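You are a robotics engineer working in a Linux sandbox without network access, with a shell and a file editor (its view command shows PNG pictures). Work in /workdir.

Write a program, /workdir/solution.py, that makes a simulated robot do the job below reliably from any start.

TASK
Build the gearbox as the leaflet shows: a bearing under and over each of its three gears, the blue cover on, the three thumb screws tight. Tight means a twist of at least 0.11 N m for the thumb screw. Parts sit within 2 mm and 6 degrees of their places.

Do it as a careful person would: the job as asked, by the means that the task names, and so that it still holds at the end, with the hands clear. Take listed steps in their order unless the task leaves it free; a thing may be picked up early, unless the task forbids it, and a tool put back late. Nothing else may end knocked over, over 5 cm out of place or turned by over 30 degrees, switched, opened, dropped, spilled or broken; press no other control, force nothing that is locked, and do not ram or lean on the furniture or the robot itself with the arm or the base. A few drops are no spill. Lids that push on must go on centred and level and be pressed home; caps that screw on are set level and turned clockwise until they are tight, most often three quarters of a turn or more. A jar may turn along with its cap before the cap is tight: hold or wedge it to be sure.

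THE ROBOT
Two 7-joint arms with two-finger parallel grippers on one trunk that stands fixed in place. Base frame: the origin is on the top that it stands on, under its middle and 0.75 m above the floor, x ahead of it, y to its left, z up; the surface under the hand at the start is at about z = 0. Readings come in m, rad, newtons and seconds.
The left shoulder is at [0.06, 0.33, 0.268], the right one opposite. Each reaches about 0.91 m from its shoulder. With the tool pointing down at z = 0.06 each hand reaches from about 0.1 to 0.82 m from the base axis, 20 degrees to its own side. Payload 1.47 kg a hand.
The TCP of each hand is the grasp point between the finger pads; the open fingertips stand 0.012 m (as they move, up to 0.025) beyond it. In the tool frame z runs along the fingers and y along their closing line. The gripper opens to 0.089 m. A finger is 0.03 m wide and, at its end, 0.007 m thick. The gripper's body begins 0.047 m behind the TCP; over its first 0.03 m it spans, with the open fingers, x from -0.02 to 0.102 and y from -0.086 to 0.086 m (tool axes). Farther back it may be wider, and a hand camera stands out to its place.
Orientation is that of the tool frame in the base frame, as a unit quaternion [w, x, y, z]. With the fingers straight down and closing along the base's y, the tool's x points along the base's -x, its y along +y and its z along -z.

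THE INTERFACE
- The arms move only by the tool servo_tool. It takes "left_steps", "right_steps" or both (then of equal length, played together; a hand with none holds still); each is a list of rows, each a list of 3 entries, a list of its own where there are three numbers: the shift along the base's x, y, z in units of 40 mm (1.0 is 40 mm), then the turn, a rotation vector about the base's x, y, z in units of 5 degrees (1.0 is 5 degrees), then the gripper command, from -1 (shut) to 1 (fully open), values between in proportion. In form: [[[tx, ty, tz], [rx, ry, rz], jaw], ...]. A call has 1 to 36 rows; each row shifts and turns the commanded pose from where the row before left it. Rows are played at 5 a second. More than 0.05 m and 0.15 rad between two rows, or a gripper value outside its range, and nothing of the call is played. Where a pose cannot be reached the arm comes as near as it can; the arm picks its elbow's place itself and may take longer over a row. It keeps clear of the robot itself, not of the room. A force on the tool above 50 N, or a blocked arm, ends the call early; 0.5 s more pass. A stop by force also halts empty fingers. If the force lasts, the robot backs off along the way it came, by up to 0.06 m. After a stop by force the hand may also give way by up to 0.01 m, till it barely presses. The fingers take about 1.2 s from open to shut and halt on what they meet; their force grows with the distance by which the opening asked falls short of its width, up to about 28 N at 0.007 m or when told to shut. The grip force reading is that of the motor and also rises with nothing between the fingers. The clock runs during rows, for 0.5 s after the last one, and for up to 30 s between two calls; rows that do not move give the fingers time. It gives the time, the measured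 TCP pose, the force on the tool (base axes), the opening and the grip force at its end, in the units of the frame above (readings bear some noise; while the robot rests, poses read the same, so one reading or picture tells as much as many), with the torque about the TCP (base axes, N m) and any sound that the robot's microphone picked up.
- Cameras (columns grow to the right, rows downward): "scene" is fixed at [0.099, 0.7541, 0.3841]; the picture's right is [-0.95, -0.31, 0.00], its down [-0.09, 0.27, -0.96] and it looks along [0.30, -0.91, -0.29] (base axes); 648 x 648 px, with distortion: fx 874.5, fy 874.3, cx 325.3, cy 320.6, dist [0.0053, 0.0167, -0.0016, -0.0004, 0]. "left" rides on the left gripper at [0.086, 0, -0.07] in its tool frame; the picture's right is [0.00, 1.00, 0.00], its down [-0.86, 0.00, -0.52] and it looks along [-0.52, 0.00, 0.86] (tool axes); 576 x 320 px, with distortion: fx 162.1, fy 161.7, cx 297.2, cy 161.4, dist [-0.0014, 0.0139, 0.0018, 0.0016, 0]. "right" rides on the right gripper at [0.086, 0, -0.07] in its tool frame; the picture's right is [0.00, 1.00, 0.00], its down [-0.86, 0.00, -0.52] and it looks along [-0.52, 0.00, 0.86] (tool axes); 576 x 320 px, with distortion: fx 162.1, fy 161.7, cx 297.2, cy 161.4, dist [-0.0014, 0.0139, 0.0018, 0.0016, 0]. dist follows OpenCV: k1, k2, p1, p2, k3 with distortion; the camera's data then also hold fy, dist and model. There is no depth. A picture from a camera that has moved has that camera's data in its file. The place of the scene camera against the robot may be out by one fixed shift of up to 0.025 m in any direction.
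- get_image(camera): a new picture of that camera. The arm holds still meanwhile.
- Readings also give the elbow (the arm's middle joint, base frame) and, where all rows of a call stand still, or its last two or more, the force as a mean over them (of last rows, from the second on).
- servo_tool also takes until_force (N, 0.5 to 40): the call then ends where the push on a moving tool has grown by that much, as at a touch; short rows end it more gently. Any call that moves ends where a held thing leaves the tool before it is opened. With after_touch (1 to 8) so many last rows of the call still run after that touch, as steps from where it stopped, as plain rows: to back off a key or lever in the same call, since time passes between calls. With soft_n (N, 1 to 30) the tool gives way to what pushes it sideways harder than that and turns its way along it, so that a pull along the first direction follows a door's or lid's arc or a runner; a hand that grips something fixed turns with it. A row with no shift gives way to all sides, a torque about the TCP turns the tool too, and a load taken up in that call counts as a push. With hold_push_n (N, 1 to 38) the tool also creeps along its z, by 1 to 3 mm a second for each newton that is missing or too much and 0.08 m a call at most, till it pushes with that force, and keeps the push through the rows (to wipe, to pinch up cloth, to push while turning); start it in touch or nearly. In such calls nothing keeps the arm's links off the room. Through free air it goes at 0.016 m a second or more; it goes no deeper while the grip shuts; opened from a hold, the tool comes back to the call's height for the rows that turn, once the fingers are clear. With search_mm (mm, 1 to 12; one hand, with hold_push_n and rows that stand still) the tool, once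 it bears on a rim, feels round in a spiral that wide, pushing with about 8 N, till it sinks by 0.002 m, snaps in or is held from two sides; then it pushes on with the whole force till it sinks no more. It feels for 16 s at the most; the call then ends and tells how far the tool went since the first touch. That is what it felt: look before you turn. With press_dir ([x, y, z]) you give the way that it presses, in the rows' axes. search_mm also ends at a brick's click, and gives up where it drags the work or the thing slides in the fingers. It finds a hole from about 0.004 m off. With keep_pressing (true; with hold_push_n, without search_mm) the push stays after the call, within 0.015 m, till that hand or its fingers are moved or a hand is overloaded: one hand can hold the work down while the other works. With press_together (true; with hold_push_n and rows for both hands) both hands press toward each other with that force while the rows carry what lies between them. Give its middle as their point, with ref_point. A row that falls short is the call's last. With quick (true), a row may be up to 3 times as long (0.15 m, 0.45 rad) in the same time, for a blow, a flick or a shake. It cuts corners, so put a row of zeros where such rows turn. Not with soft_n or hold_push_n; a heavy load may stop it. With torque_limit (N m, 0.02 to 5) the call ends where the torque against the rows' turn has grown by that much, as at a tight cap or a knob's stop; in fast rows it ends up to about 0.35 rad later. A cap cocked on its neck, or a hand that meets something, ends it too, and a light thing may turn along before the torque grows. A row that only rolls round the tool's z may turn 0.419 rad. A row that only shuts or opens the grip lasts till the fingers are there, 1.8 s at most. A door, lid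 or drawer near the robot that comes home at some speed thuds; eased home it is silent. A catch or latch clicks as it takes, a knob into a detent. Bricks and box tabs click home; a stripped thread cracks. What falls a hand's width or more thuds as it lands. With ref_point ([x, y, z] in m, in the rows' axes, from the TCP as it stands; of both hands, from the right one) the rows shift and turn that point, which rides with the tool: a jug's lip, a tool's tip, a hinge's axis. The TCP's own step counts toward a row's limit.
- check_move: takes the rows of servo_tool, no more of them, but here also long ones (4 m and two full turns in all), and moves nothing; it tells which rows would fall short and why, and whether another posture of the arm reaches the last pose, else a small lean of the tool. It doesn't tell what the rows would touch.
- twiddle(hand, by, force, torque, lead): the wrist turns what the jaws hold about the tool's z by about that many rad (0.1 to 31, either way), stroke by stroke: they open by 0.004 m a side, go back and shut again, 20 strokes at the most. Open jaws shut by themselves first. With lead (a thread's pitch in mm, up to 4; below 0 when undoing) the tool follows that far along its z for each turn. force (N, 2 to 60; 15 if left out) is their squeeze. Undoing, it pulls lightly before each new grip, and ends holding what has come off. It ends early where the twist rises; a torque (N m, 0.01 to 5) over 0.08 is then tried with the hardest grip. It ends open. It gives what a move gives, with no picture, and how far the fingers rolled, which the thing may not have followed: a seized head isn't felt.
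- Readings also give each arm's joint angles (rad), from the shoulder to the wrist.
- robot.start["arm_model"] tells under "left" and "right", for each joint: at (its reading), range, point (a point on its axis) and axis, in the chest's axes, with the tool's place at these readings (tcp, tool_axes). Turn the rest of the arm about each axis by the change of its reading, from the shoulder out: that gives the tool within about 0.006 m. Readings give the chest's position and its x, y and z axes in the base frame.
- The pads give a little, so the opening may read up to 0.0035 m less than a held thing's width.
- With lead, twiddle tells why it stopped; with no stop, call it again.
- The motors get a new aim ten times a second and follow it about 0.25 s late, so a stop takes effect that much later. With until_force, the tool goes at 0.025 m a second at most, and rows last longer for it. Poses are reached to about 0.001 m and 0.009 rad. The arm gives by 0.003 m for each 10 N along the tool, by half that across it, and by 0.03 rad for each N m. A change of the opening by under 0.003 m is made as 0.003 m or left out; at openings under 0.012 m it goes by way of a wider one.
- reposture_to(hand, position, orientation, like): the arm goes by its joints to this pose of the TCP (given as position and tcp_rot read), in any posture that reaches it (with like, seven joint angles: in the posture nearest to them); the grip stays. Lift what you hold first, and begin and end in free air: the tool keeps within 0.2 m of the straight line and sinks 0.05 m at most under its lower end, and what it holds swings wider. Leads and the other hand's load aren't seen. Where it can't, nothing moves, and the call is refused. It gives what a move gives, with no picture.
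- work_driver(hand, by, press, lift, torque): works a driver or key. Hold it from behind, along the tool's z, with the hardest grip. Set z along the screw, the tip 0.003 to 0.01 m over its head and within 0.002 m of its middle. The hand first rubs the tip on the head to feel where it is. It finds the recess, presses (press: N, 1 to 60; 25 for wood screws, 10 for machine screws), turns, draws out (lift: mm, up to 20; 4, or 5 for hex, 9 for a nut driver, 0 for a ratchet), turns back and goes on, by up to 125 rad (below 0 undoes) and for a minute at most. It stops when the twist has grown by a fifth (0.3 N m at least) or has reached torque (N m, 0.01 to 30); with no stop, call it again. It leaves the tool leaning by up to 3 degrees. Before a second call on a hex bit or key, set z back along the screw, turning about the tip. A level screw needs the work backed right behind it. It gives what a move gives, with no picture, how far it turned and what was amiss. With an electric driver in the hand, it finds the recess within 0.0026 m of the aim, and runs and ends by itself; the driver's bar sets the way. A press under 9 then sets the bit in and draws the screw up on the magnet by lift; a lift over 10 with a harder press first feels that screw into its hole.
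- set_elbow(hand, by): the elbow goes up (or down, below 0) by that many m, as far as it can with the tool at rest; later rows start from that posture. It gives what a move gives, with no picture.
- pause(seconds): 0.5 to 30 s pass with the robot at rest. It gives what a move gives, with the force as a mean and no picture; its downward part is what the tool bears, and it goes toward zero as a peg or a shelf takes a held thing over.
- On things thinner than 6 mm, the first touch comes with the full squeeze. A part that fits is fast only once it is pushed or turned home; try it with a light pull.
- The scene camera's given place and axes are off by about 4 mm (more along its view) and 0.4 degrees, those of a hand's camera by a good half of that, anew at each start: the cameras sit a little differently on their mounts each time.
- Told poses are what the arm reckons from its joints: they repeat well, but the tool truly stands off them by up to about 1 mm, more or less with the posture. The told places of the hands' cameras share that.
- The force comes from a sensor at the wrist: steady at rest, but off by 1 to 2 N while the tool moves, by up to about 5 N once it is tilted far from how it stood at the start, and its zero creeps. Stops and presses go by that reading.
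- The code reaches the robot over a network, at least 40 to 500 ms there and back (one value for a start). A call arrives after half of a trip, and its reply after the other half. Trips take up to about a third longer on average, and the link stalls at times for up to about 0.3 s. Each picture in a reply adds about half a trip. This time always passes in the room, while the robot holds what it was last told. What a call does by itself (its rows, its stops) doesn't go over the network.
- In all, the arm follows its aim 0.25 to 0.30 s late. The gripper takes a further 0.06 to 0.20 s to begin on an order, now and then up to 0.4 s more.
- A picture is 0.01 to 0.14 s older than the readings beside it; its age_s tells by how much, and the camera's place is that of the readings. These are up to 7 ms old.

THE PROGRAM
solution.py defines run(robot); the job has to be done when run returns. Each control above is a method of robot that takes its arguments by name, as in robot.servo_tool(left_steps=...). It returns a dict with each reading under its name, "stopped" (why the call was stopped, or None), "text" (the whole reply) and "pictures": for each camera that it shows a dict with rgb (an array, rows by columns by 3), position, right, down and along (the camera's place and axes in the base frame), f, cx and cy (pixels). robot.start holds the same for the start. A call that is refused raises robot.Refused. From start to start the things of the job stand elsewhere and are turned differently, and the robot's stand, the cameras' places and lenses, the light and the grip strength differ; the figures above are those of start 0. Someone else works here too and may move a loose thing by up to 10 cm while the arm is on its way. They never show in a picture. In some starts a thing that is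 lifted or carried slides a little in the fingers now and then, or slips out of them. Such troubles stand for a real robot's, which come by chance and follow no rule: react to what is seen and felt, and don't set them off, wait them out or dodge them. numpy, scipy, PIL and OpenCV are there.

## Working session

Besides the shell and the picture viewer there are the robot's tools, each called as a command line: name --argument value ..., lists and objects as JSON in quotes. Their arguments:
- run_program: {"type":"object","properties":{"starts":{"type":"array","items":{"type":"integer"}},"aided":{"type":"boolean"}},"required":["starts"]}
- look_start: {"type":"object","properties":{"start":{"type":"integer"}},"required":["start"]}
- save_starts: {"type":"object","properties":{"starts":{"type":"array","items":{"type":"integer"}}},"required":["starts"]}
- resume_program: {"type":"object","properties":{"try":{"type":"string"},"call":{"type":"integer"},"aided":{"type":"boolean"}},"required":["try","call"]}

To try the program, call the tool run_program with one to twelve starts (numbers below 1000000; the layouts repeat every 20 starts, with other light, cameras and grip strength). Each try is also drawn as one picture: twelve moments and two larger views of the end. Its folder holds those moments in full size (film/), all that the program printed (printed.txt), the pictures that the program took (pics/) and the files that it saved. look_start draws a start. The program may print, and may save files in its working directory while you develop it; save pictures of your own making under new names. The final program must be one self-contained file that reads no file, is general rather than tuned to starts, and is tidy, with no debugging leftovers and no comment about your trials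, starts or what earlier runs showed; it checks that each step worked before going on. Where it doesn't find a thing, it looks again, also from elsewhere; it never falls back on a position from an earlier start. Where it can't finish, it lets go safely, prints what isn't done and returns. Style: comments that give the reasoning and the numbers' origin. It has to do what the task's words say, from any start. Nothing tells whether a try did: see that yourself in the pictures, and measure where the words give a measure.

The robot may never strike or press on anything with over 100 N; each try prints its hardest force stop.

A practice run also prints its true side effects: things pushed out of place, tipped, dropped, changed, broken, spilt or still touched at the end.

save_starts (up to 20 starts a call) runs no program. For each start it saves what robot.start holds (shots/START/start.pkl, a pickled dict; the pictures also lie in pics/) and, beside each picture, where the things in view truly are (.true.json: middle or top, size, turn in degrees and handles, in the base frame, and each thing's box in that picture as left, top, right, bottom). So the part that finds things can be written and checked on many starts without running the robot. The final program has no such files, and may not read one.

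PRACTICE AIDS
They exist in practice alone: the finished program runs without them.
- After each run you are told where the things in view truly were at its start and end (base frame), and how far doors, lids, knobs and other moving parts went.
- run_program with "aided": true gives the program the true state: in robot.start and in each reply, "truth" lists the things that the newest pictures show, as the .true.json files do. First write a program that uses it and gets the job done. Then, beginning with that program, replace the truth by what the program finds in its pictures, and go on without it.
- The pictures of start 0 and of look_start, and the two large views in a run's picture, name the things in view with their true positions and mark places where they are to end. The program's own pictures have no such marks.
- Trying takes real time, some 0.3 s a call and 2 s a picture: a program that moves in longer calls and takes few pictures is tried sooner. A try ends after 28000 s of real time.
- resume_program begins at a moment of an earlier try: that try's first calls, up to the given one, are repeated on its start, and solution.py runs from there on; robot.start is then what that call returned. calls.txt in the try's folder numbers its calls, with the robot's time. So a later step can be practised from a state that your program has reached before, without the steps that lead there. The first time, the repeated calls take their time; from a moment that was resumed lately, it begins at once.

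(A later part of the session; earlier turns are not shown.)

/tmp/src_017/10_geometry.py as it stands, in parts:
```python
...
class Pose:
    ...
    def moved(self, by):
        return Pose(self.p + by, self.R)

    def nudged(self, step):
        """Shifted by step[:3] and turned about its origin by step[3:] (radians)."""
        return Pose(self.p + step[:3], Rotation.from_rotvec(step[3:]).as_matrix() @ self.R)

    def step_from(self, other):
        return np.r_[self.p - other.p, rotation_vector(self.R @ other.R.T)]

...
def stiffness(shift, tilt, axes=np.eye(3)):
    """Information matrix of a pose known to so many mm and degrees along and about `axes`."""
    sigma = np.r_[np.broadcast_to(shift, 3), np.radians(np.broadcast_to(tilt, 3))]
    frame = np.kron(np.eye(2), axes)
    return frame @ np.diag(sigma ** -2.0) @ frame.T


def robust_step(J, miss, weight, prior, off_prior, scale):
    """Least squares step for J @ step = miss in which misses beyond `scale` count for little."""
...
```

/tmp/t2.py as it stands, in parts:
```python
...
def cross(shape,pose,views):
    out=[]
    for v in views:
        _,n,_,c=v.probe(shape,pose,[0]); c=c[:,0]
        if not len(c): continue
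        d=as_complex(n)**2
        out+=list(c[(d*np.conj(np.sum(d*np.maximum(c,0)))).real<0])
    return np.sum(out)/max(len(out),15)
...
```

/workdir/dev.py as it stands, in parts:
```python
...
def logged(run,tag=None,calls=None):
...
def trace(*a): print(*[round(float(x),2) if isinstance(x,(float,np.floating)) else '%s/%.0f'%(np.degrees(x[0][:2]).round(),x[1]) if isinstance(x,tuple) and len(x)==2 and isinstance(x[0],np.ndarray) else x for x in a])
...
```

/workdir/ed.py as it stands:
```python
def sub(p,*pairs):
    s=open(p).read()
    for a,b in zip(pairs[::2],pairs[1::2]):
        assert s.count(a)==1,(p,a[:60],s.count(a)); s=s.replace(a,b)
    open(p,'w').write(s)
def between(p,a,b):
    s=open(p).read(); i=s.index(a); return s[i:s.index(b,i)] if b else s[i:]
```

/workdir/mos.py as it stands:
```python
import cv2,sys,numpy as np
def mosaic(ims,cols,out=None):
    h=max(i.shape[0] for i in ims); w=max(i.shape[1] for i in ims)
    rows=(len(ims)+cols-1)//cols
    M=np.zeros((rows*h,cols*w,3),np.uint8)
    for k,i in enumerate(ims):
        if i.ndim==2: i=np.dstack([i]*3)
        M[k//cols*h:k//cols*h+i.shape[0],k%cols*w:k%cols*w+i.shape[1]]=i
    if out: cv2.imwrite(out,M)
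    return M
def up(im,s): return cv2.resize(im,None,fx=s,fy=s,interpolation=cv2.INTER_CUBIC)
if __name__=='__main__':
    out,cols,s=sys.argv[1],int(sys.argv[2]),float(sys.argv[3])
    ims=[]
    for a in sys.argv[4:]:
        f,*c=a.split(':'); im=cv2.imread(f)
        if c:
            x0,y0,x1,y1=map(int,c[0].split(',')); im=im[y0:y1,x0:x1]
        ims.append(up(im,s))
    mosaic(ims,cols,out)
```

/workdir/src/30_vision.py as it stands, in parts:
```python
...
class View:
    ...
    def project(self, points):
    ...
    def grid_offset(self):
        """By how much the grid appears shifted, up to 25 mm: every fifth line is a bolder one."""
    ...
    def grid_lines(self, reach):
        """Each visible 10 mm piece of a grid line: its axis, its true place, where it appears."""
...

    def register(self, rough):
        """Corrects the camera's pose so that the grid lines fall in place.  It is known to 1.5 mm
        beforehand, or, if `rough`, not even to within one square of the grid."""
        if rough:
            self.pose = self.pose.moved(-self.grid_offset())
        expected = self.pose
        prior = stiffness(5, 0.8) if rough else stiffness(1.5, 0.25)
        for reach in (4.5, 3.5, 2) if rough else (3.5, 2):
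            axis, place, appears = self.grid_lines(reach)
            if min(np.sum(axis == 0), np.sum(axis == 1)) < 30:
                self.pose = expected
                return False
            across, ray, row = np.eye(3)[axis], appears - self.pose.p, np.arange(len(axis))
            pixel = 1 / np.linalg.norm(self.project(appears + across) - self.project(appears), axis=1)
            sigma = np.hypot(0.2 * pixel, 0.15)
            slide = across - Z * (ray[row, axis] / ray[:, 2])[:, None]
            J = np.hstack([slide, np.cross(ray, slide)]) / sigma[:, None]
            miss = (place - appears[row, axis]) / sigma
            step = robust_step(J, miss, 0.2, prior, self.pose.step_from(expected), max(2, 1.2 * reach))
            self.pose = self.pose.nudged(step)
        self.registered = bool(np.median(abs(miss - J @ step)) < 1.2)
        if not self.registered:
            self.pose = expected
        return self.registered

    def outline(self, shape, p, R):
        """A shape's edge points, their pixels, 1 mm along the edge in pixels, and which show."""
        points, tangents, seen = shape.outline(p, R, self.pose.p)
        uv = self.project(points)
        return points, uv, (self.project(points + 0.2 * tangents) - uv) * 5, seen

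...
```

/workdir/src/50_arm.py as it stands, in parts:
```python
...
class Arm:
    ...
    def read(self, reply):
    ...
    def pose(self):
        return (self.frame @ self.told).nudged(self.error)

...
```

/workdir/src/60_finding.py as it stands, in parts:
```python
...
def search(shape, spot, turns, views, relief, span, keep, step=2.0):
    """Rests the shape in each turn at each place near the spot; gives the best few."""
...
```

```bash
cd /workdir; cat src/90_job.py; cat wrap.py exp/parts.py dev.py ed.py calls.py
```

```text
# -------------------------------------------------------------------------------- the job

class Step:
    """A part, its place in the lower half, and how to put it there.

    The part is let go `drop` above its place, or at worst `slack` higher; it first meets its seat
    `engaged` higher.  `spins` are the ways round that the hand may stand.
    """

    def __init__(self, what, shape, place, grips, engaged, slack=2.5, drop=0.0, spins=(90, -90)):
        self.what, self.shape, self.place, self.release = what, shape, Pose(place), Pose(place + Z * drop)
        self.engaged, self.slack, self.spins = engaged, slack, spins
        self.families = [[grip] for grip in grips]

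    def is_filled_by(self, thing, housing):
        """The limits are those of the task, and a little for the measuring."""
        seen = housing.pose.inverse() @ thing.pose
        return (thing.shape is self.shape and np.linalg.norm(seen(self.shape.middle) - self.place(self.shape.middle)) < 2.5
                and (abs(seen.axis[2]) if self.shape.reversible else seen.axis[2]) > np.cos(np.radians(8)))


def by_top(width, top, depth, aside=0.0):
    return [Grip(width, Z * top, depth, aside)]


GEARS, UPPER = FLOOR + 7, FLOOR + 17   # bearings are 7 mm high, gears 10 mm
SCREW_LOOSE, SCREW_HOME = 26.0, 21.5   # a screw's tip on the thread's start, and screwed home
PITCH, TIGHT = 0.7, 0.11               # an M4 thread; the twist in N m that the task asks for
# A lying screw is taken by the head with a corner of the pads, and the hand then swings by 90 degrees.
SCREW_GRIPS = [Grip(16, Z * 31, 4, -10 * np.sign(pitch), pitch) for pitch in (-70, -60, -45, -30, 30, 45, 60, 70)]
# The pads need 4 mm of a bearing, so they land on the pocket's rim 1 mm before it is home.
IN_POCKET = dict(engaged=3, slack=1.5, drop=1)
STEPS = [
    Step("the top shaft's lower bearing", SMALL_BEARING, (*TOP_SEAT, FLOOR), by_top(19, 7, 4, -6), spins=(-90,), **IN_POCKET),
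    Step("the idler's lower bearing", SMALL_BEARING, (*IDLER_SEAT, FLOOR), by_top(19, 7, 4), **IN_POCKET),
    Step("the differential's lower bearing", LARGE_BEARING, (*DIFF_SEAT, FLOOR), by_top(24, 7, 4), **IN_POCKET),
    Step("the idler shaft", IDLER_SHAFT, (*IDLER_SEAT, FLOOR), by_top(9.6, 24, 12), 7),
    Step("the differential gear", DIFF_GEAR, (*DIFF_SEAT, FLOOR), by_top(14.6, 33, 13), 7),
    Step("the top shaft", TOP_SHAFT, (*TOP_SEAT, FLOOR), by_top(9.6, 29, 9.5), 7),
    Step("the idler gear", IDLER_GEAR, (*IDLER_SEAT, GEARS), by_top(27, 10, 5.5), 17),
    Step("the idler's upper bearing", SMALL_BEARING, (*IDLER_SEAT, UPPER), by_top(19, 7, 5), 7),
    Step("the top shaft's upper bearing", SMALL_BEARING, (*TOP_SEAT, UPPER), by_top(19, 7, 5), 27),
    Step("the differential's upper bearing", LARGE_BEARING, (*DIFF_SEAT, UPPER), by_top(24, 7, 5), 16),
    Step("the cover", COVER, (0, 0, WALL_RIM), sum(any_grips(COVER), []), 20, slack=1.5, spins=(0,)),
]
# With 9 mm of it in the cover's hole, a screw is guided well enough to drop onto its thread.
SCREW_STEPS = [Step("thumb screw %d" % number, SCREW, (*boss, SCREW_LOOSE), SCREW_GRIPS, 9,
                    drop=WALL_RIM + COVER_TOP - 9 - SCREW_LOOSE, spins=range(0, 360, 15))
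               for number, boss in enumerate(BOSSES, 1)]


def follow_housing(bench, view, carried=()):
    """The lower half has about 1 mm of play between its pegs, so it is measured anew each time."""
    if any(step.shape is COVER for step in bench.done):
        shape, height, hiding = COVER, WALL_RIM, [thing for thing in bench.built if thing.shape is SCREW]
    else:
        shape, height, hiding = LOWER_HALF, 0, bench.built
    views = without([view], blocks_of([*hiding, *carried]))
    seen = fit(shape, bench.housing.pose.moved(Z * height), views, (0.6, 0.6, 0), (0, 0, 0.6))
    trace("housing", seen.p, bearing_of(seen.R[:, 0]), agreement(shape, seen, views), view.registered)
    if agreement(shape, seen, views) > 0.3:
        bench.housing.pose = seen.moved(-Z * height)


def seatings(bench, step, grip, relief):
    """The hand's poses, with their costs, in which it can bring a part to its seat."""
    for spin in step.spins:
        tool = grip.tool(bench.housing.pose @ step.release, spin)
        room = hand_room(tool, grip.opening(2.5), relief) if step.shape is SCREW else 2
        if room:
            yield 4 - 2 * room + (angle_between(tool.axis, -Z) / 40) ** 2, tool


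def put_in(bench, step, plan):
    """Carries the load to its seat, lowers it onto that and lets go."""
    arm, shape = plan.arm, step.shape
    if not arm.travel(plan.place.moved(Z * (step.engaged + 16)), bench.relief()):
        raise Setback("the hand did not get to the housing")
    view = arm.look()
    measure_load(arm, view)
    follow_housing(bench, view, [Thing(shape, arm.pose @ arm.load.pose)])
    seat = bench.housing.pose @ step.release
    if shape is not COVER:  # a round part need only be upright
        held = plan.place @ arm.load.pose
        seat = Pose(seat.p, swing(held.axis, Z) @ held.R)
    goal = seat @ arm.load.pose.inverse()
    if angle_between(goal.axis, plan.place.axis) > 12:
        raise Setback("the %s has turned in the fingers" % shape.name)
    if not feel_home(arm, goal, step.engaged, step.slack):
        arm.shift(goal.p + Z * (step.engaged + 10) - arm.pose.p, 3.0)
        raise Setback("%s does not go in" % step.what)
    let_go(arm, seat(shape.skin)[:, 2].max() + step.slack)


def stayed_in(bench, step):
    """The touch has told that the part went all the way in; pictures tell that it is still there.
    Half hidden among the others, the faintest parts score 0.4."""
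    place, views = bench.housing.pose @ step.place, []
    for count, height in ((2, 95.0), (3, 80.0)):
        views += bench.close_views(place(step.shape.middle), count, height)
        seen = Thing(step.shape, fit(step.shape, place, behind(views, bench.things()), 0.5, 1))
        trace("seated", step.shape.name, seen.middle - place(step.shape.middle), agreement(step.shape, seen.pose, behind(views, bench.things())))
        if step.is_filled_by(seen, bench.housing) and agreement(step.shape, seen.pose, behind(views, bench.things())) > 0.35:
            return True
    return False


def attempt(bench, step):
    """Brings a step's part one move nearer to its place."""
    if bench.busy.load:
        lay_aside(bench, bench.busy)
    thing = bench.find(step.shape)
    trace("found", step.what, thing.middle, thing.pose.axis, thing.score)
    for other in STEPS + SCREW_STEPS:
        if other not in bench.done and other.is_filled_by(thing, bench.housing):  # it fell right in
            bench.loose.remove(thing)
            return bench.done.append(other)
    relief = bench.relief(thing)
    plan = plan_move(bench, thing, step.families, lambda grip: seatings(bench, step, grip, relief))
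    if not plan:
        return rearrange(bench, thing, step.families)
    take(bench, thing, plan)
    put_in(bench, step, plan)
    if not stayed_in(bench, step):
        raise Setback("%s has not stayed in its place" % step.what)
    bench.done.append(step)


def fit_part(bench, step):
    for _ in range(12):
        try:
            if step not in bench.done:
                attempt(bench, step)
        except Setback as setback:
            print("Trying again:", setback)
            trace("SETBACK", setback, bench.busy.pose.p)
            bench.lost_at = bench.busy.pose.p
    if step not in bench.done:
        raise Stuck("%s could not be put in" % step.what)


# The pads reach 6 mm down a head that is home, and over the whole of one that is still loose.
HEAD_GRIP = Grip(16, Z * (SCREW_HOME + SCREW.length), 6)


def on_head(bench, arm, step):
    """The hand's pose on a screw, with the wrist in the middle of its range."""
    axis = bench.housing.pose(step.place.p * (1, 1, 0))
    return Pose(HEAD_GRIP.tool(Pose(axis)).p, upright_hand(arm.azimuth(axis) + 200))


def go_over_head(bench, arm, step, opening):
    if not arm.travel(on_head(bench, arm, step).moved(Z * 18), bench.relief(), opening):
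        raise Setback("the hand did not get to %s" % step.what)
    follow_housing(bench, arm.look())
    arm.settle(on_head(bench, arm, step).moved(Z * 13), 0.4)


def straddle(bench, arm, step):
    go_over_head(bench, arm, step, HEAD_GRIP.opening(4.5))
    if arm.feel_down(13, pace=1.5):
        raise Setback("the fingers met something beside %s" % step.what)
    arm.settle(on_head(bench, arm, step), 0.4)


def try_twist(arm):
    """Turns the head clockwise with the hardest grip, and gives the twist that it held.

    The pads slip at little more than the twist asked for, and get their best hold as they ride
    over a corner of the knurl, every 22 degrees.  The highest reading may be noise, so the
    second highest counts.
    """
    zero, twists = arm.twist, [0.0]
    arm.set_opening(0)
    for count in range(1, 31):
        arm.play([Pose(arm.pose.p, turn(Z, -3) @ arm.pose.R)])
        twists = sorted(twists + [arm.twist - zero])
        if twists[-2] > TIGHT + 0.025 or (count > 2 and twists[-1] < 0.035):
            break
    trace("twist", zero, count, np.array(twists[-6:]), arm.opening, arm.reply[arm.side + "_grip_force"], arm.reply[arm.side + "_force"])
    arm.set_opening(HEAD_GRIP.opening(4.5))
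    return twists[-2]


def head_gap(bench, arm, step):
    """By how much a screw stands higher than home, felt with the shut fingertips."""
    go_over_head(bench, arm, step, None)
    arm.set_opening(0)
    arm.feel_down(12, 2.5)
    gap = arm.pose.p[2] - fingertip(0) - HEAD_GRIP.at[2]
    trace("gap", gap, arm.reply[arm.side + "_force"])
    arm.shift(Z * 12)
    return gap


def tighten(bench, step):
    arm = bench.use(min(bench.arms, key=lambda arm: strain(arm, on_head(bench, arm, step)) + (arm is not bench.busy)))
    for _ in range(8):
        try:
            straddle(bench, arm, step)
            if try_twist(arm) < TIGHT + 0.005:
                arm.read(arm.robot.twiddle(hand=arm.side, by=31.0, torque=TIGHT, lead=PITCH))
            elif head_gap(bench, arm, step) < 1.5:
                return
            else:  # it has jammed on the way down: back off by a turn
                straddle(bench, arm, step)
                arm.read(arm.robot.twiddle(hand=arm.side, by=-6.3, force=28, lead=-PITCH))
        except Setback as setback:
            print("Trying again:", setback)
            trace("SETBACK", setback, bench.busy.pose.p)
    raise Stuck("%s does not come tight" % step.what)


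def clear_hands(bench):
    """Puts down whatever is still held, and takes the hand away from the board."""
    arm = bench.busy
    try:
        if arm.load:
            lay_aside(bench, arm)
    except (Setback, Stuck):
        if arm.load:
            arm.feel_down(arm.pose.p[2], 2.5, 3.0)
    arm.load = None
    arm.set_opening(max(arm.opening + 5, NARROW))
    bench.park(arm)


def run(robot):
    bench, tight = Bench(robot), []
    try:
        bench.prepare()
        for step in STEPS + SCREW_STEPS:
            fit_part(bench, step)
        for step in SCREW_STEPS:
            tighten(bench, step)
            tight.append(step)
        print("The gearbox is built, and its three screws are tight.")
    except (Stuck, robot.Refused) as trouble:
        print("Giving up:", trouble)
        print("Not in place:", ", ".join(step.what for step in STEPS + SCREW_STEPS if step not in bench.done) or "nothing")
        print("Not tight:", ", ".join(step.what for step in SCREW_STEPS if step not in tight))
    clear_hands(bench)

# ======================= development wrapper (not part of the final program)
import pickle as _pk, time as _tm, traceback as _tb
np.set_printoptions(suppress=True, precision=2, linewidth=220)
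LOG = dict(views=[], notes=[], calls=[])
class _Robot:
    def __init__(s, r): s._r = r; s.start = r.start; s.Refused = r.Refused; s.n = 0; s.t = 0; s.wall = {}; s.base = 0
    def __getattr__(s, name):
        f = getattr(s._r, name)
        def call(**kw):
            t0 = _tm.time(); out = f(**kw); s.n += 1
            s.wall[name] = s.wall.get(name, 0) + _tm.time() - t0
            s.t = out.get('time', s.t)
            if name != 'get_image': LOG['calls'].append(dict(n=s.n + s.base, name=name, kw=kw, text=out['text'] if name == 'check_move' else None, out={k: v for k, v in out.items() if k not in ('pictures', 'truth', 'text')}))
            ex = [l for l in out['text'].split('\n') if not l.startswith(('left', 'right', 'chest', 'time', 'head pan', 'stops so far') + tuple(SEEN))] if name not in ('get_image', 'check_move') else []
            ex = [l.replace("the force on the tool changed by as much as was asked; the commanded pose now lies on the row's line, as far along as the tool got", 'TOUCH') for l in ex]
            SEEN.update(l for l in ex if l.startswith('hardest'))
            if ex and ex != ['x'] and not (len(ex) == 1 and 'TOUCH' in ex[0]): print('   #%d %s:' % (s.n + s.base, name), ' | '.join(ex)[:500], file=TR, flush=True)
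            return out
        return call
SEEN = set()
TR = open('trace.txt', 'w')
def say(*a): print('#%d t%.0f' % (ROBOT.n + ROBOT.base, ROBOT.t), *a, file=TR, flush=True)
_snap = Arm.snap
_last = []
def _flush():
    for v in _last:
        LOG['views'].append(dict(call=v.call, side=v.side, opening=v.opening, p=v.pose.p, R=v.pose.R, p0=v.before.p, R0=v.before.R, mp=v.mount.p, mR=v.mount.R, reg=v.registered, tag=getattr(v, 'tag', ''),
                focal=v.focal, centre=v.centre, lens=v.lens, free=cv2.imencode('.png', (v.free * 255).astype(np.uint8))[1].tobytes()))
    _last.clear()
def _logged_snap(arm):
    _flush()
    v = _snap(arm); v.call = ROBOT.n + ROBOT.base; v.side = arm.side; v.opening = arm.opening; v.before = v.pose; v.mount = arm.mount
    _last.append(v); return v
Arm.snap = _logged_snap
def dump():
    _flush(); _pk.dump(LOG, open('log.pkl', 'wb'))
def wrapped(main):
    def run(robot):
        global ROBOT
        ROBOT = _Robot(robot); t0 = _tm.time()
        try: main(ROBOT)
        except Exception as e: _tb.print_exc(file=TR); TR.flush(); print('EXC', repr(e)[:150])
        finally:
            dump(); print('calls', ROBOT.n, 'sim', ROBOT.t, 'wall %.0f' % (_tm.time() - t0), 'cpu %.0f' % _tm.process_time(), {k: round(v) for k, v in ROBOT.wall.items()})
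    return run
def _f(x): return round(float(x), 2) if isinstance(x, (float, np.floating)) else '%s/%.0f' % (np.degrees(x[0][:2]).round(), x[1]) if isinstance(x, tuple) and len(x) == 2 and isinstance(x[0], np.ndarray) else x
def trace(*a): say(*map(_f, a))
_SH = {s.name: s for s in KIT + [LOWER_HALF]}
ALL = STEPS + SCREW_STEPS
def _P(p): return (p.p, p.R)
def _T(t): return t and (t.shape.name, _P(t.pose), t.score)
def _U(t): return t and Thing(_SH[t[0]], Pose(*t[1]), t[2])
def checkpoint(b, k):
    LOG['notes'].append(dict(k=k, call=ROBOT.n + getattr(ROBOT, 'base', 0), busy=b.busy.side, housing=_T(b.housing), loose=[_T(t) for t in b.loose], done=[ALL.index(s) for s in b.done], unfound=b.unfound,
        arms=[dict(frame=_P(a.frame), mount=_P(a.mount), foot=a.foot, error=a.error, height_error=a.height_error, asked=a.asked, load=_T(a.load), reply={k: v for k, v in a.reply.items() if k not in ('pictures', 'truth', 'arm_model')}) for a in b.arms]))
    say('=== checkpoint', k); dump()
def restore(robot, run, k):
    c = [n for n in _pk.load(open('/workdir/runs/%s/log.pkl' % run, 'rb'))['notes'] if n['k'] == k][-1]
    robot.start = _pk.load(open('/workdir/shots/0/start.pkl', 'rb')); robot.base = c['call']
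    b = Bench(robot); b.housing = _U(c['housing']); b.loose = [_U(t) for t in c['loose']]; b.done = [ALL[i] for i in c.get('done', range(len(c.get('built', []))))]
    for a, d in zip(b.arms, c['arms']):
        a.frame, a.mount, a.error, a.asked, a.load = Pose(*d["frame"]), Pose(*d["mount"]), d['error'], d['asked'], _U(d['load']); a.read(d['reply']); a.height_error = d.get('height_error', 0.0)
        if a.side == c['busy']: b.busy = a
    return b
import os as _os
TIGHTEN = {12}
_fit_part, _tighten, _prepare, _run = fit_part, tighten, Bench.prepare, run
def fit_part(b, step):
    checkpoint(b, ALL.index(step)); _fit_part(b, step)
def tighten(b, step):
    checkpoint(b, 3 + ALL.index(step))
    if TIGHTEN is None or ALL.index(step) in TIGHTEN: _tighten(b, step)
def prepare(b):
    trace(_os.getcwd())
    _prepare(b)
    for t in b.loose:
        if not on_post(t): trace(t.shape.name, t.middle + b.arms[0].frame.inverse().p, t.pose.axis, t.score)
    trace('MISSING', [s.name for s in b.missing()])
Bench.prepare = prepare
run = wrapped(_run)
import glob,pickle,json,time
import os
if os.path.exists("/workdir/view/a.png"): os.remove("/workdir/view/a.png")
for _f in sorted(glob.glob('/workdir/src/*.py')): exec(compile(open(_f).read(),_f,'exec'))
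from mos import mosaic, up
np.set_printoptions(suppress=True,precision=2,linewidth=200)
def show(ims,cols,out='view/a.png'): mosaic([np.ascontiguousarray(i[...,::-1]) if i.ndim==3 else i for i in ims],cols,out)
def overlay(v,items,centre=None,half=38,s=4,gamma=0.8):
    c=v.project(centre if centre is not None else items[0][1](items[0][0].middle)); c0=np.round(c).astype(int)
    im=up(cv2.getRectSubPix(v.rgb,(2*half+1,2*half+1),(float(c0[0]),float(c0[1]))),s)
    im=(255*(im/255.)**gamma).astype(np.uint8)
    for sh,pose in items:
        _,uv,_n,seen=v.outline(sh,pose.p[None],pose.R[None]); seen&=sample(v.free,uv)>0.99
        for q in uv[seen]:
            x,y=((q-c0+half+0.5)*s-0.5); cv2.circle(im,(int(round(x)),int(round(y))),1,(255,0,255),-1)
    return im
def oldviews(run,board=(350,-75,0)):
    out=[]
    for l in pickle.load(open(f'runs/{run}/log.pkl','rb')):
        if l['cam']=='scene': continue
        v=View(l['pic'],Pose(board).inverse()@told_camera(l['pic'])); v.free[185:]=0; v.register(False); v.tag=l['tag']; out.append(v)
    return out
def truth(s):
    T={}
    for c in ['scene','left','right']:
        for t in json.load(open(f'shots/{s%20}/pics/000_{c}.true.json'))['things']: T[(t['name'],tuple(t['centre']))]=t
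    return list(T.values())
def board_of(s):
    c=[t for t in truth(s) if t['name']=='lower gearbox half'][0]['centre']; return np.array([c[0],c[1]-0.006,0])*1e3
def logged(run,tag=None,calls=None):
    out=[]; D=pickle.load(open(f'runs/{run}/log.pkl','rb'))['views']
    F=sorted([f for f in glob.glob(f"runs/{run}/pics/*.png") if '/000_' not in f],key=lambda f:int(os.path.basename(f).split('_')[0]))[-len(D):]
    assert len(F)==len(D),(len(F),len(D))
    for d,f in zip(D,F):
        if tag and d['tag']!=tag: continue
        if calls is not None and d['call'] not in calls: continue
        v=View(dict(rgb=cv2.imread(f)[...,::-1].copy(),f=d['focal'][0],fy=d['focal'][1],cx=d['centre'][0],cy=d['centre'][1],dist=d['lens']),Pose(d['p'],d['R']))
        v.free=(cv2.imdecode(np.frombuffer(d['free'],np.uint8),0)/255).astype(np.float32)
        v.registered,v.call,v.side,v.opening,v.tag=d['reg'],d['call'],d['side'],d['opening'],d['tag']; v.before=Pose(d['p0'],d['R0']); v.mount=Pose(d['mp'],d['mR'])
        out.append(v)
    return out
def trace(*a): print(*[round(float(x),2) if isinstance(x,(float,np.floating)) else '%s/%.0f'%(np.degrees(x[0][:2]).round(),x[1]) if isinstance(x,tuple) and len(x)==2 and isinstance(x[0],np.ndarray) else x for x in a])
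class FakeRobot:
    def __init__(s,start): s.start=pickle.load(open(f'/workdir/shots/{start%20}/start.pkl','rb'))
    def check_move(s,**k): return dict(text='')
_SH={s.name:s for s in KIT+[LOWER_HALF]}
ALL=STEPS+SCREW_STEPS
def _U(t): return t and Thing(_SH[t[0]],Pose(*t[1]),t[2])
def bench_at(run,k):
    c=[n for n in pickle.load(open('/workdir/runs/%s/log.pkl'%run,'rb'))['notes'] if n['k']==k][-1]
    b=Bench(FakeRobot(int(run.split('start')[1]))); b.housing=_U(c['housing']); b.loose=[_U(t) for t in c['loose']]; b.done=[ALL[i] for i in c.get('done',range(len(c.get('built',[]))))]
    for a,d in zip(b.arms,c['arms']):
        a.frame,a.mount,a.error,a.asked,a.load=Pose(*d['frame']),Pose(*d['mount']),d['error'],d['asked'],_U(d['load']); a.read(d['reply']); a.height_error=d.get('height_error',0.0)
        if a.side==c['busy']: b.busy=a
    b.park=lambda arm:None
    for a in b.arms:
        a.angles=a.joints.unwound(a.angles)
        if a is not b.busy:
            for p in a.sweep(a.pose,a.parking()): a.angles=a.joints.toward(a.angles,a.frame.inverse()@p)
            a.told=a.frame.inverse()@a.parking(); a.error=np.zeros(6)
    return b
def sub(p,*pairs):
    s=open(p).read()
    for a,b in zip(pairs[::2],pairs[1::2]):
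        assert s.count(a)==1,(p,a[:60],s.count(a)); s=s.replace(a,b)
    open(p,'w').write(s)
def between(p,a,b):
    s=open(p).read(); i=s.index(a); return s[i:s.index(b,i)] if b else s[i:]
import pickle,sys,numpy as np
r,a,b=sys.argv[1],int(sys.argv[2]),int(sys.argv[3])
for c in pickle.load(open(f'/workdir/runs/{r}/log.pkl','rb'))['calls']:
    if a<=c['n']<=b:
        o,kw=c['out'],c['kw']
        s='left' if 'left_steps' in kw or kw.get('hand')=='left' else 'right'
        rows=kw.get(s+'_steps',[])
        print(c['n'],c['name'],s,len(rows),(np.sum([x[0] for x in rows],0)*40).round(1) if rows else '',round(rows[-1][2],2) if rows else '',{k:v for k,v in kw.items() if 'steps' not in k and k!='press_dir'},'->',
          c['text'][:300] if c['text'] else (o['time'],o[s+'_position'],o[s+'_force'],o[s+'_gripper_width'],o[s+'_joint angles'] if len(sys.argv)>4 else '',str(o['stopped'])[:30]))
```

```bash
cd /workdir; cat /tmp/reg.py; echo ------; cat /tmp/fs.py; echo ------; cat /tmp/c.py; echo -----; cat /tmp/pl.py; echo; ls runs
```

```text
exec(open("/workdir/dev.py").read())
rng=np.random.default_rng(0)
V=[]
for run in ('017_start0','017_start2','017_start8','017_start9','018_start4','018_start5','018_start7'):
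    D=pickle.load(open(f'runs/{run}/log.pkl','rb'))['views']
    V+=logged(run,calls=[d['call'] for d in D if d['reg']][:4])
def test(f):
    rng=np.random.default_rng(0); ok=bad=n=0; t0=time.time()
    for v in V:
        true=v.pose
        for _ in range(4):
            v.pose=true.nudged(np.r_[rng.normal(0,(5,5,3.5)),np.radians(rng.normal(0,(0.35,0.35,0.6)))])
            r=f(v); e=np.linalg.norm(v.pose.p-true.p); n+=1
            ok+=r and e<1; bad+=r and e>=1
        v.pose=true
    print(ok,bad,n,(time.time()-t0)/n)
test(lambda v:v.register(True))
------
exec(open("/workdir/dev.py").read())
LOG=dict(notes=[])
def foresee(self, poses, relief):
    angles, base = self.angles, self.frame.inverse()
    for i,pose in enumerate(poses):
        before, angles = angles, self.joints.toward(angles, base @ pose)
        spare = np.minimum(angles - self.joints.range[:, 0], self.joints.range[:, 1] - angles)
        c=(np.any((spare < 0.06) & (abs(angles) > abs(before))), abs(angles - before).max() > 0.45, self.joints.posture(angles)[0][3, 2] < 370, relief.headroom(self.frame(self.joints.underside(angles)), TRAVEL_GAP) < TRAVEL_GAP)
        if any(c):
            print('  fail',self.side,i,len(poses),np.array(c)*1,angles,(base@pose).p,np.degrees(lean_and_yaw(pose.R)[0][:2]).round(),round(lean_and_yaw(pose.R)[1])); return False
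    return True
Arm.foresee=foresee
def state_at(b,run,n):
    c=[c for c in pickle.load(open(f'runs/{run}/log.pkl','rb'))['calls'] if c['n']<=n and c['name']!='check_move'][-1]
    for a in b.arms: a.read(c['out']); a.error=np.zeros(6)
------
exec(open("/workdir/dev.py").read())
D=pickle.load(open('runs/019_start1/coll.pkl','rb'))
for d in D:
    m=re.search(r'\(row (\d+): ([^;]*);',d['text']); d['why']=m.group(2) if m else 'ok'; d['row']=int(m.group(1))-1 if m else None
foot=np.array([60,330.,0])
pts=np.concatenate(hand_points(37))
J={s:Joints(FakeRobot(1).start,s) for s in('left','right')}
def feat(d,k):
    q=Pose(*d['way'][k]); P=q(pts); r=np.linalg.norm((P-foot)[:,:2],axis=1)
    j=J[d['side']].posture(d['angles'][k])[0]
    w=q(-Z*247)
    return dict(wrist=np.linalg.norm((w-foot)[:2]),hand=r[pts[:,2]>-161].min(),wz=w[2],own=np.linalg.norm(w-j[1]),ownr=np.linalg.norm((w-j[0])[:2]),j4=d['angles'][k][3],j3=d['angles'][k][2],j2=d['angles'][k][1],
        j6=np.linalg.norm((j[5]-foot)[:2]),w3=np.linalg.norm(w-foot-Z*268),low=r[P[:,2]<200].min(),cam=np.linalg.norm((q(np.array([86,0,-80.]))-foot)[:2]))
def plot(side,fx,fy,rx,ry):
    im=np.full((420,560,3),255,np.uint8)
    px=lambda x,y:(int((x-rx[0])/(rx[1]-rx[0])*540+15),int(400-(y-ry[0])/(ry[1]-ry[0])*390))
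    for x in np.linspace(*rx,6): cv2.line(im,px(x,ry[0]),px(x,ry[1]),(220,)*3); cv2.putText(im,'%g'%x,px(x,ry[0]),0,0.45,(0,0,0))
    for y in np.linspace(*ry,6): cv2.line(im,px(rx[0],y),px(rx[1],y),(220,)*3); cv2.putText(im,'%g'%y,px(rx[0],y),0,0.45,(0,0,0))
    cv2.putText(im,f'{side} x={fx} y={fy}',(200,15),0,0.5,(0,0,0))
    for d in D:
        if d['side']!=side: continue
        c={'ok':(0,0,255),"the arm would meet the robot's body":(255,0,0),'the arm would meet the other arm':(255,160,0),'the arm is stretched':(0,180,0)}.get(d['why'],(0,0,0))
        f=feat(d,d['row'] if d['row'] is not None else -1); cv2.circle(im,px(f[fx],f[fy]),2,c,-1)
        if d['row']: f=feat(d,d['row']-1); cv2.circle(im,px(f[fx],f[fy]),1,(130,130,255),-1)
    return im
if __name__=='__main__':
    show([plot('right','wrist','hand',(50,400),(0,200)),plot('right','ownr','w3',(450,800),(50,400)),plot('left','wrist','hand',(150,450),(0,250)),plot('left','wrist','j3',(150,450),(-1.5,1.5))],2)
-----
exec(open("/workdir/dev.py").read())
LOG=dict(notes=[])
for run,k in (('017_start5',13),('017_start7',6),('017_start0',0),('017_start0',10),('017_start8',12)):
    b=bench_at(run,k); step=ALL[k]
    thing=min((t for t in b.loose if t.shape is step.shape),key=lambda t:np.linalg.norm(t.middle))
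    print(run,k,thing.middle,thing.pose.axis,'base',thing.middle+b.arms[0].frame.inverse().p)
    t0=time.time(); relief=b.relief(thing)
    plan=plan_move(b,thing,step.families,lambda grip:seatings(b,step,grip,relief))
    print(time.time()-t0)
    if plan: print('  tcp base',plan.pick.p+b.arms[0].frame.inverse().p)
    spots=free_spots(relief,thing.middle)
    plan=plan_move(b,thing,step.families+any_grips(thing.shape),lambda grip:resting_places(thing,grip.held,grip.opening(2.5),spots,relief))
    print(time.time()-t0)
    print([ (round(c,1),a.side,len(t)) for c,a,t in (b.viewpoints(a,thing.middle,3,80,70,70,relief) for a in b.arms)])

002_start1
003_start0
004_start0
005_start0
006_start0
007_start0
008_start0
009_start0
009_start1
010_start0
010_start1
011_start1
011_start2
012_start0
012_start1
012_start2
012_start3
013_start0
014_start0
014_start2
015_start1
016_start1
017_start0
017_start2
017_start4
017_start5
017_start6
017_start7
017_start8
017_start9
018_start1
018_start2
018_start4
018_start5
018_start6
018_start7
019_start1
```

```bash
cd /workdir; cp -r src /tmp/src_018; cat > /tmp/e1.py <<'EOF'
import sys; sys.path.insert(0,'/workdir')
from ed import *
p='src/30_vision.py'
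old=between(p,'    def register(self, rough):','    def outline(self, shape, p, R):')
new='''    def align(self, prior, reaches):
        """Moves the camera until the grid lines fall in place.  Gives how many pieces of line then
        lie where they should, or 0 if that is not most of them."""
        expected = self.pose
        for reach in reaches:
            axis, place, appears = self.grid_lines(reach)
            if min(np.sum(axis == 0), np.sum(axis == 1)) < 30:
                return 0
            across, ray, row = np.eye(3)[axis], appears - self.pose.p, np.arange(len(axis))
            pixel = 1 / np.linalg.norm(self.project(appears + across) - self.project(appears), axis=1)
            sigma = np.hypot(0.2 * pixel, 0.15)
            slide = across - Z * (ray[row, axis] / ray[:, 2])[:, None]
            J = np.hstack([slide, np.cross(ray, slide)]) / sigma[:, None]
            miss = (place - appears[row, axis]) / sigma
            step = robust_step(J, miss, 0.2, prior, self.pose.step_from(expected), max(2, 1.2 * reach))
            self.pose = self.pose.nudged(step)
        matched = abs(miss - J @ step) < 1.2
        return matched.sum() * (matched.mean() > 0.5)

    def register(self, rough):
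        """Corrects the camera's pose by the grid.  It is known to 1.5 mm beforehand, or, if `rough`,
        not even to within one square; a wrong height then puts the far lines out of step, so
        several heights are tried."""
        expected, trials = self.pose, [(0, self.pose)]
        for rise in (0, -3, 3, -6, 6) if rough else (0,):
            self.pose = expected.moved(Z * rise)
            if rough:
                self.pose = self.pose.moved(-self.grid_offset())
            matched = self.align(stiffness(5, 0.8), (4.5, 3.5, 2, 2)) if rough else self.align(stiffness(1.5, 0.25), (3.5, 2))
            trials.append((matched, self.pose))
        matched, self.pose = max(trials, key=lambda trial: trial[0])
        self.registered = bool(matched)
        return self.registered

'''
sub(p,old,new)
EOF
python3 /tmp/e1.py; python3 /tmp/reg.py
cat > /tmp/reg2.py <<'EOF'
exec(open("/workdir/dev.py").read())
for run in ('018_start1','018_start2'):
    for v in logged(run):
        v.pose=v.before; r=v.register(True); print(run,v.call,v.side,v.registered,v.pose.step_from(v.before)*(1,1,1,57,57,57))
EOF
python3 /tmp/reg2.py
```

```text
109 1 112 1.0463829977171761
018_start1 3 right False [0. 0. 0. 0. 0. 0.]
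018_start1 5 right True [-5.39  1.31  4.29  0.1  -0.03  0.05]
018_start1 7 right True [ 3.31  1.85  4.19 -0.01  0.17 -0.16]
018_start1 9 right True [ 1.32  5.26  4.25 -0.14 -0.05 -0.18]
018_start1 11 right True [-3.01 -1.93  4.71  0.02 -0.14  0.09]
018_start2 4 right False [0. 0. 0. 0. 0. 0.]
018_start2 6 right True [-0.68 -1.2   3.67  0.24 -0.18 -0.07]
018_start2 8 right True [ 0.68  5.1   3.57 -0.14  0.45 -0.16]
018_start2 10 right True [-4.62  6.18  3.36 -0.47  0.34 -0.13]
018_start2 12 right True [-0.37 -5.29  3.65  0.05 -0.42 -0.04]
```

```bash
cd /workdir; sed -i 's/ok+=r and e<1; bad+=r and e>=1/ok+=r and e<1; bad+=r and e>=1\n            if not r or e>=1: print(v.call,v.side,r,v.pose.step_from(true)*(1,1,1,57,57,57))/' /tmp/reg.py; python3 /tmp/reg.py; cat runs/018_start4/trace.txt | head -120
```

```text
12 right True [ 20. -20.  -0.  -0.  -0.  -0.]
8 right False [-1.92  0.79  0.19  0.38 -0.11 -1.77]
12 right False [-1.49 -1.72 -8.77 -0.3  -0.07  0.91]
109 1 112 1.0144246923071998
#0 t0 /workdir/runs/018_start4
#17 t38 touch right -0.34 [-1.2, -1.5, 4.3]
#55 t96 touch left 0.16 [-0.8, 2.2, 5.0]
#80 t126 cover [ 414.16 -325.28   33.5 ] [-0. -0.  1.] 0.8
#80 t126 differential gear [330.75  78.29  32.35] [-0.  0.  1.] 0.88
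#80 t126 idler gear [350.09 157.18  21.  ] [ 0. -0.  1.] 0.81
#80 t126 idler shaft [421.76 -96.65  27.85] [-0.  0.  1.] 0.65
#80 t126 thumb screw [ 197.39 -116.45   14.83] [-0.89 -0.2  -0.41] 0.62
#80 t126 thumb screw [163.17  62.24   7.93] [ 0.97 -0.22  0.  ] 0.59
#80 t126 top shaft [471.43 203.04  21.8 ] [-0. -0.  1.] 0.53
#80 t126 thumb screw [187.47 -60.2    8.  ] [-0.68  0.73  0.  ] 0.51
#80 t126 MISSING []
#80 t126 === checkpoint 0
#86 t166 found the top shaft's lower bearing [ -25.14 -125.11   27.5 ] [0. 0. 1.] 0.73
#89 t176 plan small bearing right 1.03 0 pick [0. 0.]/-105 place [0. 0.]/-90 29.0 19 [-6.    0.   20.96]
#91 t182 take small bearing [0.18 0.61 0.  ] 0.68 0.73 True
#94 t186 gripped 18.4 [ 0.21 -0.34  0.4 ] [-0.1, 0.0, 0.0]
#97 t191 load small bearing 18.4 [0.67 0.68 0.7 ] [0.11 0.17 0.14] [-0.53  0.87  1.87] True
#97 t191 housing [ 0.09 -0.02  0.  ] 0.0 0.8 True
#102 t197   feel start [-0.27  0.41  5.8 ] [0.0, 0.0, -0.2] 18.4
#103 t199   feel down [0.03 0.01 2.4 ] [-0.2, -0.2, -0.5] 18.4
#104 t200   feel (5, {}) [-0.17 -0.09  1.6 ] [-3.3, -2.6, 7.9] 18.4
#105 t201   feel down [ 0.13 -0.19 -0.4 ] [0.2, 0.0, 0.5] 18.4
#111 t208 seated small bearing [ 0.54 -0.46 -0.15] 0.88
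#111 t208 === checkpoint 1
#119 t227 found the idler's lower bearing [ -85.14 -125.24   27.5 ] [0. 0. 1.] 0.73
#122 t231 plan small bearing left 0.02 0 pick [0. 0.]/75 place [0. 0.]/90 29.0 19 [ 0.    0.   20.96]
#124 t234 take small bearing [-0.21  0.22  0.  ] 0.68 0.73 True
#131 t242 gripped 18.4 [-0.61 -0.46 -0.  ] [0.1, 0.0, 0.2]
#134 t246 load small bearing 18.4 [0.36 0.38 0.38] [-0.3  -0.11  0.26] [-0.56  0.14  2.42] True
#134 t246 housing [ 0.11 -0.51  0.  ] 0.07 0.66 True
#139 t253   feel start [-0.09 -0.03  5.1 ] [0.1, -0.1, -0.2] 18.4
#140 t254   feel down [ 0.21 -0.23  1.9 ] [-0.2, -0.1, 0.2] 18.4
#141 t255   feel (5, {}) [ 0.11 -0.33  1.8 ] [-2.4, 2.5, 6.1] 18.4
#142 t256   feel down [ 0.01 -0.33  1.5 ] [-0.1, 0.1, -0.2] 18.4
#148 t264 seated small bearing [ 0.01 -0.    0.06] 0.78
#148 t264 === checkpoint 2
#154 t274 found the differential's lower bearing [-85.21 129.97  27.5 ] [0. 0. 1.] 0.72
#155 t274 plan large bearing left 0.01 0 pick [0. 0.]/90 place [0. 0.]/90 34.0 24 [ 0.    0.   20.88]
#157 t277 take large bearing [ 0.01 -0.    0.  ] 0.62 0.72 True
#164 t286 gripped 24.0 [ 1.04 -0.77 -0.22] [-0.2, 0.4, -0.2]
#167 t290 load large bearing 24.0 [0.41 0.4  0.42] [-0.18 -0.04  0.12] [-2.94 -0.75  7.04] True
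#167 t290 housing [ 0.09 -0.49  0.  ] 0.07 0.71 True
#170 t295   feel start [-0.06 -0.28  5.4 ] [-0.2, 0.1, -0.1] 24.0
#171 t297   feel down [ 0.14 -0.48  0.6 ] [-0.1, 0.2, 0.1] 24.0
#177 t305 seated large bearing [-0.   -0.45 -0.27] 0.74
#177 t305 === checkpoint 3
#183 t314 found the idler shaft [ 71.57 -16.13  27.78] [ 0.04 -0.5   0.87] 0.48
#186 t322 plan idler shaft right 2.46 1 pick [30.  2.]/94 place [0. 0.]/90 19.6 9.6 [ 0.   0.  12.8]
#188 t326 take idler shaft [ 0.06 -0.52  0.  ] 0.65 0.48 True
#191 t332 gripped 9.7 [ 0.04 -0.29  0.03] [-0.2, 0.1, 0.1]
#194 t337 load idler shaft 9.7 [-0.03 -0.   -0.  ] [-0.57 -0.41  0.16] [-0.51 -0.78 -0.21] True
#194 t337 housing [ 0.27 -0.51  0.  ] 0.14 0.8 True
#199 t344   feel start [ 0.02 -0.11  9.18] [0.1, 0.5, -0.3] 9.7
#200 t346   feel down [-0.08 -0.21  4.28] [0.0, 0.6, 0.2] 9.7
#201 t347   feel (5, {}) [ 0.22 -0.11  4.28] [-2.2, -1.2, 7.2] 9.7
#202 t348   feel down [ 0.22 -0.11  4.28] [-0.1, 0.4, 0.2] 9.7
   #203 servo_tool: the right tool went since the first touch: [-0.0014, -0.0002, -0.0052]
#203 t365   feel (8, {'search_mm': 3}) [-1.18 -0.21 -1.22] [-2.1, -2.2, 7.4] 9.2
#209 t374 seated idler shaft [ 0.02 -0.55 -0.44] -0.02
#215 t384 seated idler shaft [-0.3   1.42 -0.11] 0.06
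#215 t384 SETBACK the idler shaft has not stayed in its place [ -1.56 -26.08  79.36]
#227 t400 look_for None ['idler shaft'] [217, 227]
#273 t468 look_for (0, 0, 0, 0) ['idler shaft'] [229, 273]
#320 t546 look_for (35, 40, -15, 25) ['idler shaft'] [276, 320]
#366 t619 look_for (-25, -30, 40, -25) ['idler shaft'] [322, 366] idler shaft [-304.59   60.58   12.73] [-0.29 -0.48 -0.83] 0.51
   #367 servo_tool: stopped in row 9 (left hand): the arm was blocked (arm near the robot's body); the commanded pose is now the measured one
#372 t630 not there idler shaft [-303.53   77.65   12.67] -0.1
#384 t637 look_for None ['idler shaft'] [374, 384] idler shaft [-311.12   91.19   12.74] [-0.19  0.51 -0.84] 0.76
#390 t642 not there idler shaft [-305.46   86.54    9.9 ] 0.39
   #391 servo_tool: stopped in row 4 (left hand): the arm was blocked (arm near the robot's body); the commanded pose is now the measured one
#402 t649 look_for None ['idler shaft'] [392, 402] idler shaft [-182.51   18.17   26.62] [-0.26  0.04  0.97] 0.71
#408 t664 not there idler shaft [-183.53   28.68   12.11] 0.24
#420 t678 look_for None ['idler shaft'] [410, 420]
#466 t744 look_for (0, 0, 0, 0) ['idler shaft'] [422, 466]
#512 t819 look_for (35, 40, -15, 25) ['idler shaft'] [468, 512]
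#557 t886 look_for (-25, -30, 40, -25) ['idler shaft'] [514, 557] idler shaft [-108.71  -49.82   27.25] [ 0.33  0.36 -0.87] 0.43
#563 t908 not there idler shaft [-124.07  -52.9    22.6 ] 0.25
#575 t924 look_for None ['idler shaft'] [565, 575]
#621 t992 look_for (0, 0, 0, 0) ['idler shaft'] [577, 621]
#668 t1070 look_for (35, 40, -15, 25) ['idler shaft'] [624, 668]
#714 t1140 look_for (-25, -30, 40, -25) ['idler shaft'] [670, 714] idler shaft [-109.15  -49.76   27.25] [ 0.35  0.35 -0.87] 0.44
#720 t1162 not there idler shaft [-106.07  -52.14   27.95] 0.36
#732 t1176 look_for None ['idler shaft'] [722, 732]
#778 t1243 look_for (0, 0, 0, 0) ['idler shaft'] [734, 778]
#824 t1316 look_for (35, 40, -15, 25) ['idler shaft'] [780, 824]
#869 t1381 look_for (-25, -30, 40, -25) ['idler shaft'] [826, 869]
```

```bash
cd /workdir; cat > /tmp/st.py <<'EOF'
import re,glob,sys,collections
R=collections.defaultdict(list)
for f in sorted(sum([glob.glob(f'runs/{p}*/trace.txt') for p in sys.argv[1:]],[])):
    k=None; cur=[]
    for l in open(f):
        m=re.search(r'checkpoint (\d+)',l)
        if m: k=int(m.group(1))
        m=re.search(r'feel (start|down|\(.*\)) \[\s*(\S+)\s+(\S+)\s+(\S+)\s*\]',l)
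        if m:
            t=m.group(1)
            if t=='start': cur=[]; R[k].append((f.split('/')[1].replace('_start','/'),cur))
            else: cur.append(('' if t=='down' else 'P' if '{}' in t else 'S')+'%.1f'%float(m.group(4)))
for k in sorted(R): print(k,' | '.join(a+' '+','.join(b) for a,b in R[k]))
EOF
python3 /tmp/st.py 017 018
```

```text
0 017/0 2.5 | 017/2 3.4,1.7 | 017/4 3.6,1.7 | 017/5 0.9 | 017/7 -0.3 | 017/8 1.2 | 017/9 1.0 | 018/4 2.4,P1.6,-0.4 | 018/5 0.0 | 018/6 0.1 | 018/7 1.2,P0.1
1 017/0 0.2 | 017/4 0.4 | 017/5 2.7,1.7 | 017/7 2.9,2.7 | 017/8 2.2 | 017/9 1.3 | 018/4 1.9,P1.8,1.5 | 018/5 0.0 | 018/6 1.3,P1.3,1.3 | 018/7 1.4,P0.2
2 017/0 0.7 | 017/4 0.2 | 017/5 0.7 | 017/7 2.7 | 017/8 0.0 | 017/9 2.6,0.6 | 018/4 0.6 | 018/5 0.7 | 018/6 -0.1 | 018/7 1.5,P-0.1
3 017/0 5.7,5.3 | 017/4 -0.2 | 017/5 0.1 | 017/7 5.4 | 017/8 0.0 | 017/9 -0.1 | 018/4 4.3,P4.3,4.3,S-1.2 | 018/5 -0.1 | 018/6 0.1 | 018/7 0.2
4 017/0 0.6 | 017/4 0.8 | 017/5 0.6 | 017/7 0.7 | 017/8 0.1 | 017/9 0.5 | 018/5 0.9 | 018/6 -0.1 | 018/7 0.4
5 017/0 0.7 | 017/4 0.6 | 017/5 0.7 | 017/7 11.0,11.1,11.1,11.0 | 017/7 0.6 | 017/8 0.6 | 017/9 5.7,0.7 | 018/5 0.6 | 018/6 0.9 | 018/7 0.8
6 017/0 0.1 | 017/4 0.2 | 017/5 0.0 | 017/8 0.0 | 017/9 -0.4 | 018/5 0.2 | 018/6 -0.2
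7 017/0 -0.2 | 017/4 0.1 | 017/5 -0.5 | 017/8 0.1 | 017/9 -0.1 | 018/5 -0.2 | 018/6 -0.1
8 017/0 11.6,9.7 | 017/5 0.3 | 017/8 1.8 | 017/9 0.0 | 018/5 11.6,P8.4,-0.7 | 018/6 -0.1
9 017/0 0.1 | 017/5 17.0,15.1 | 017/8 15.8,15.4 | 017/9 0.0 | 018/5 -0.3 | 018/6 15.7,P12.2,-0.1
10 017/0 0.4 | 017/5 -0.0 | 017/8 -0.1 | 017/9 0.5 | 018/5 0.3 | 018/6 0.4
11 017/0 -0.4 | 017/5 -0.9 | 017/8 27.7,11.7,3.6 | 017/9 -1.6 | 018/5 -0.5 | 018/6 0.1
12 017/0 -0.2 | 017/5 0.8 | 017/8 -1.4 | 017/9 -1.4 | 018/5 -0.7 | 018/6 -0.1
13 017/0 -1.6 | 017/8 -0.2 | 017/9 -1.9 | 018/6 0.1
```

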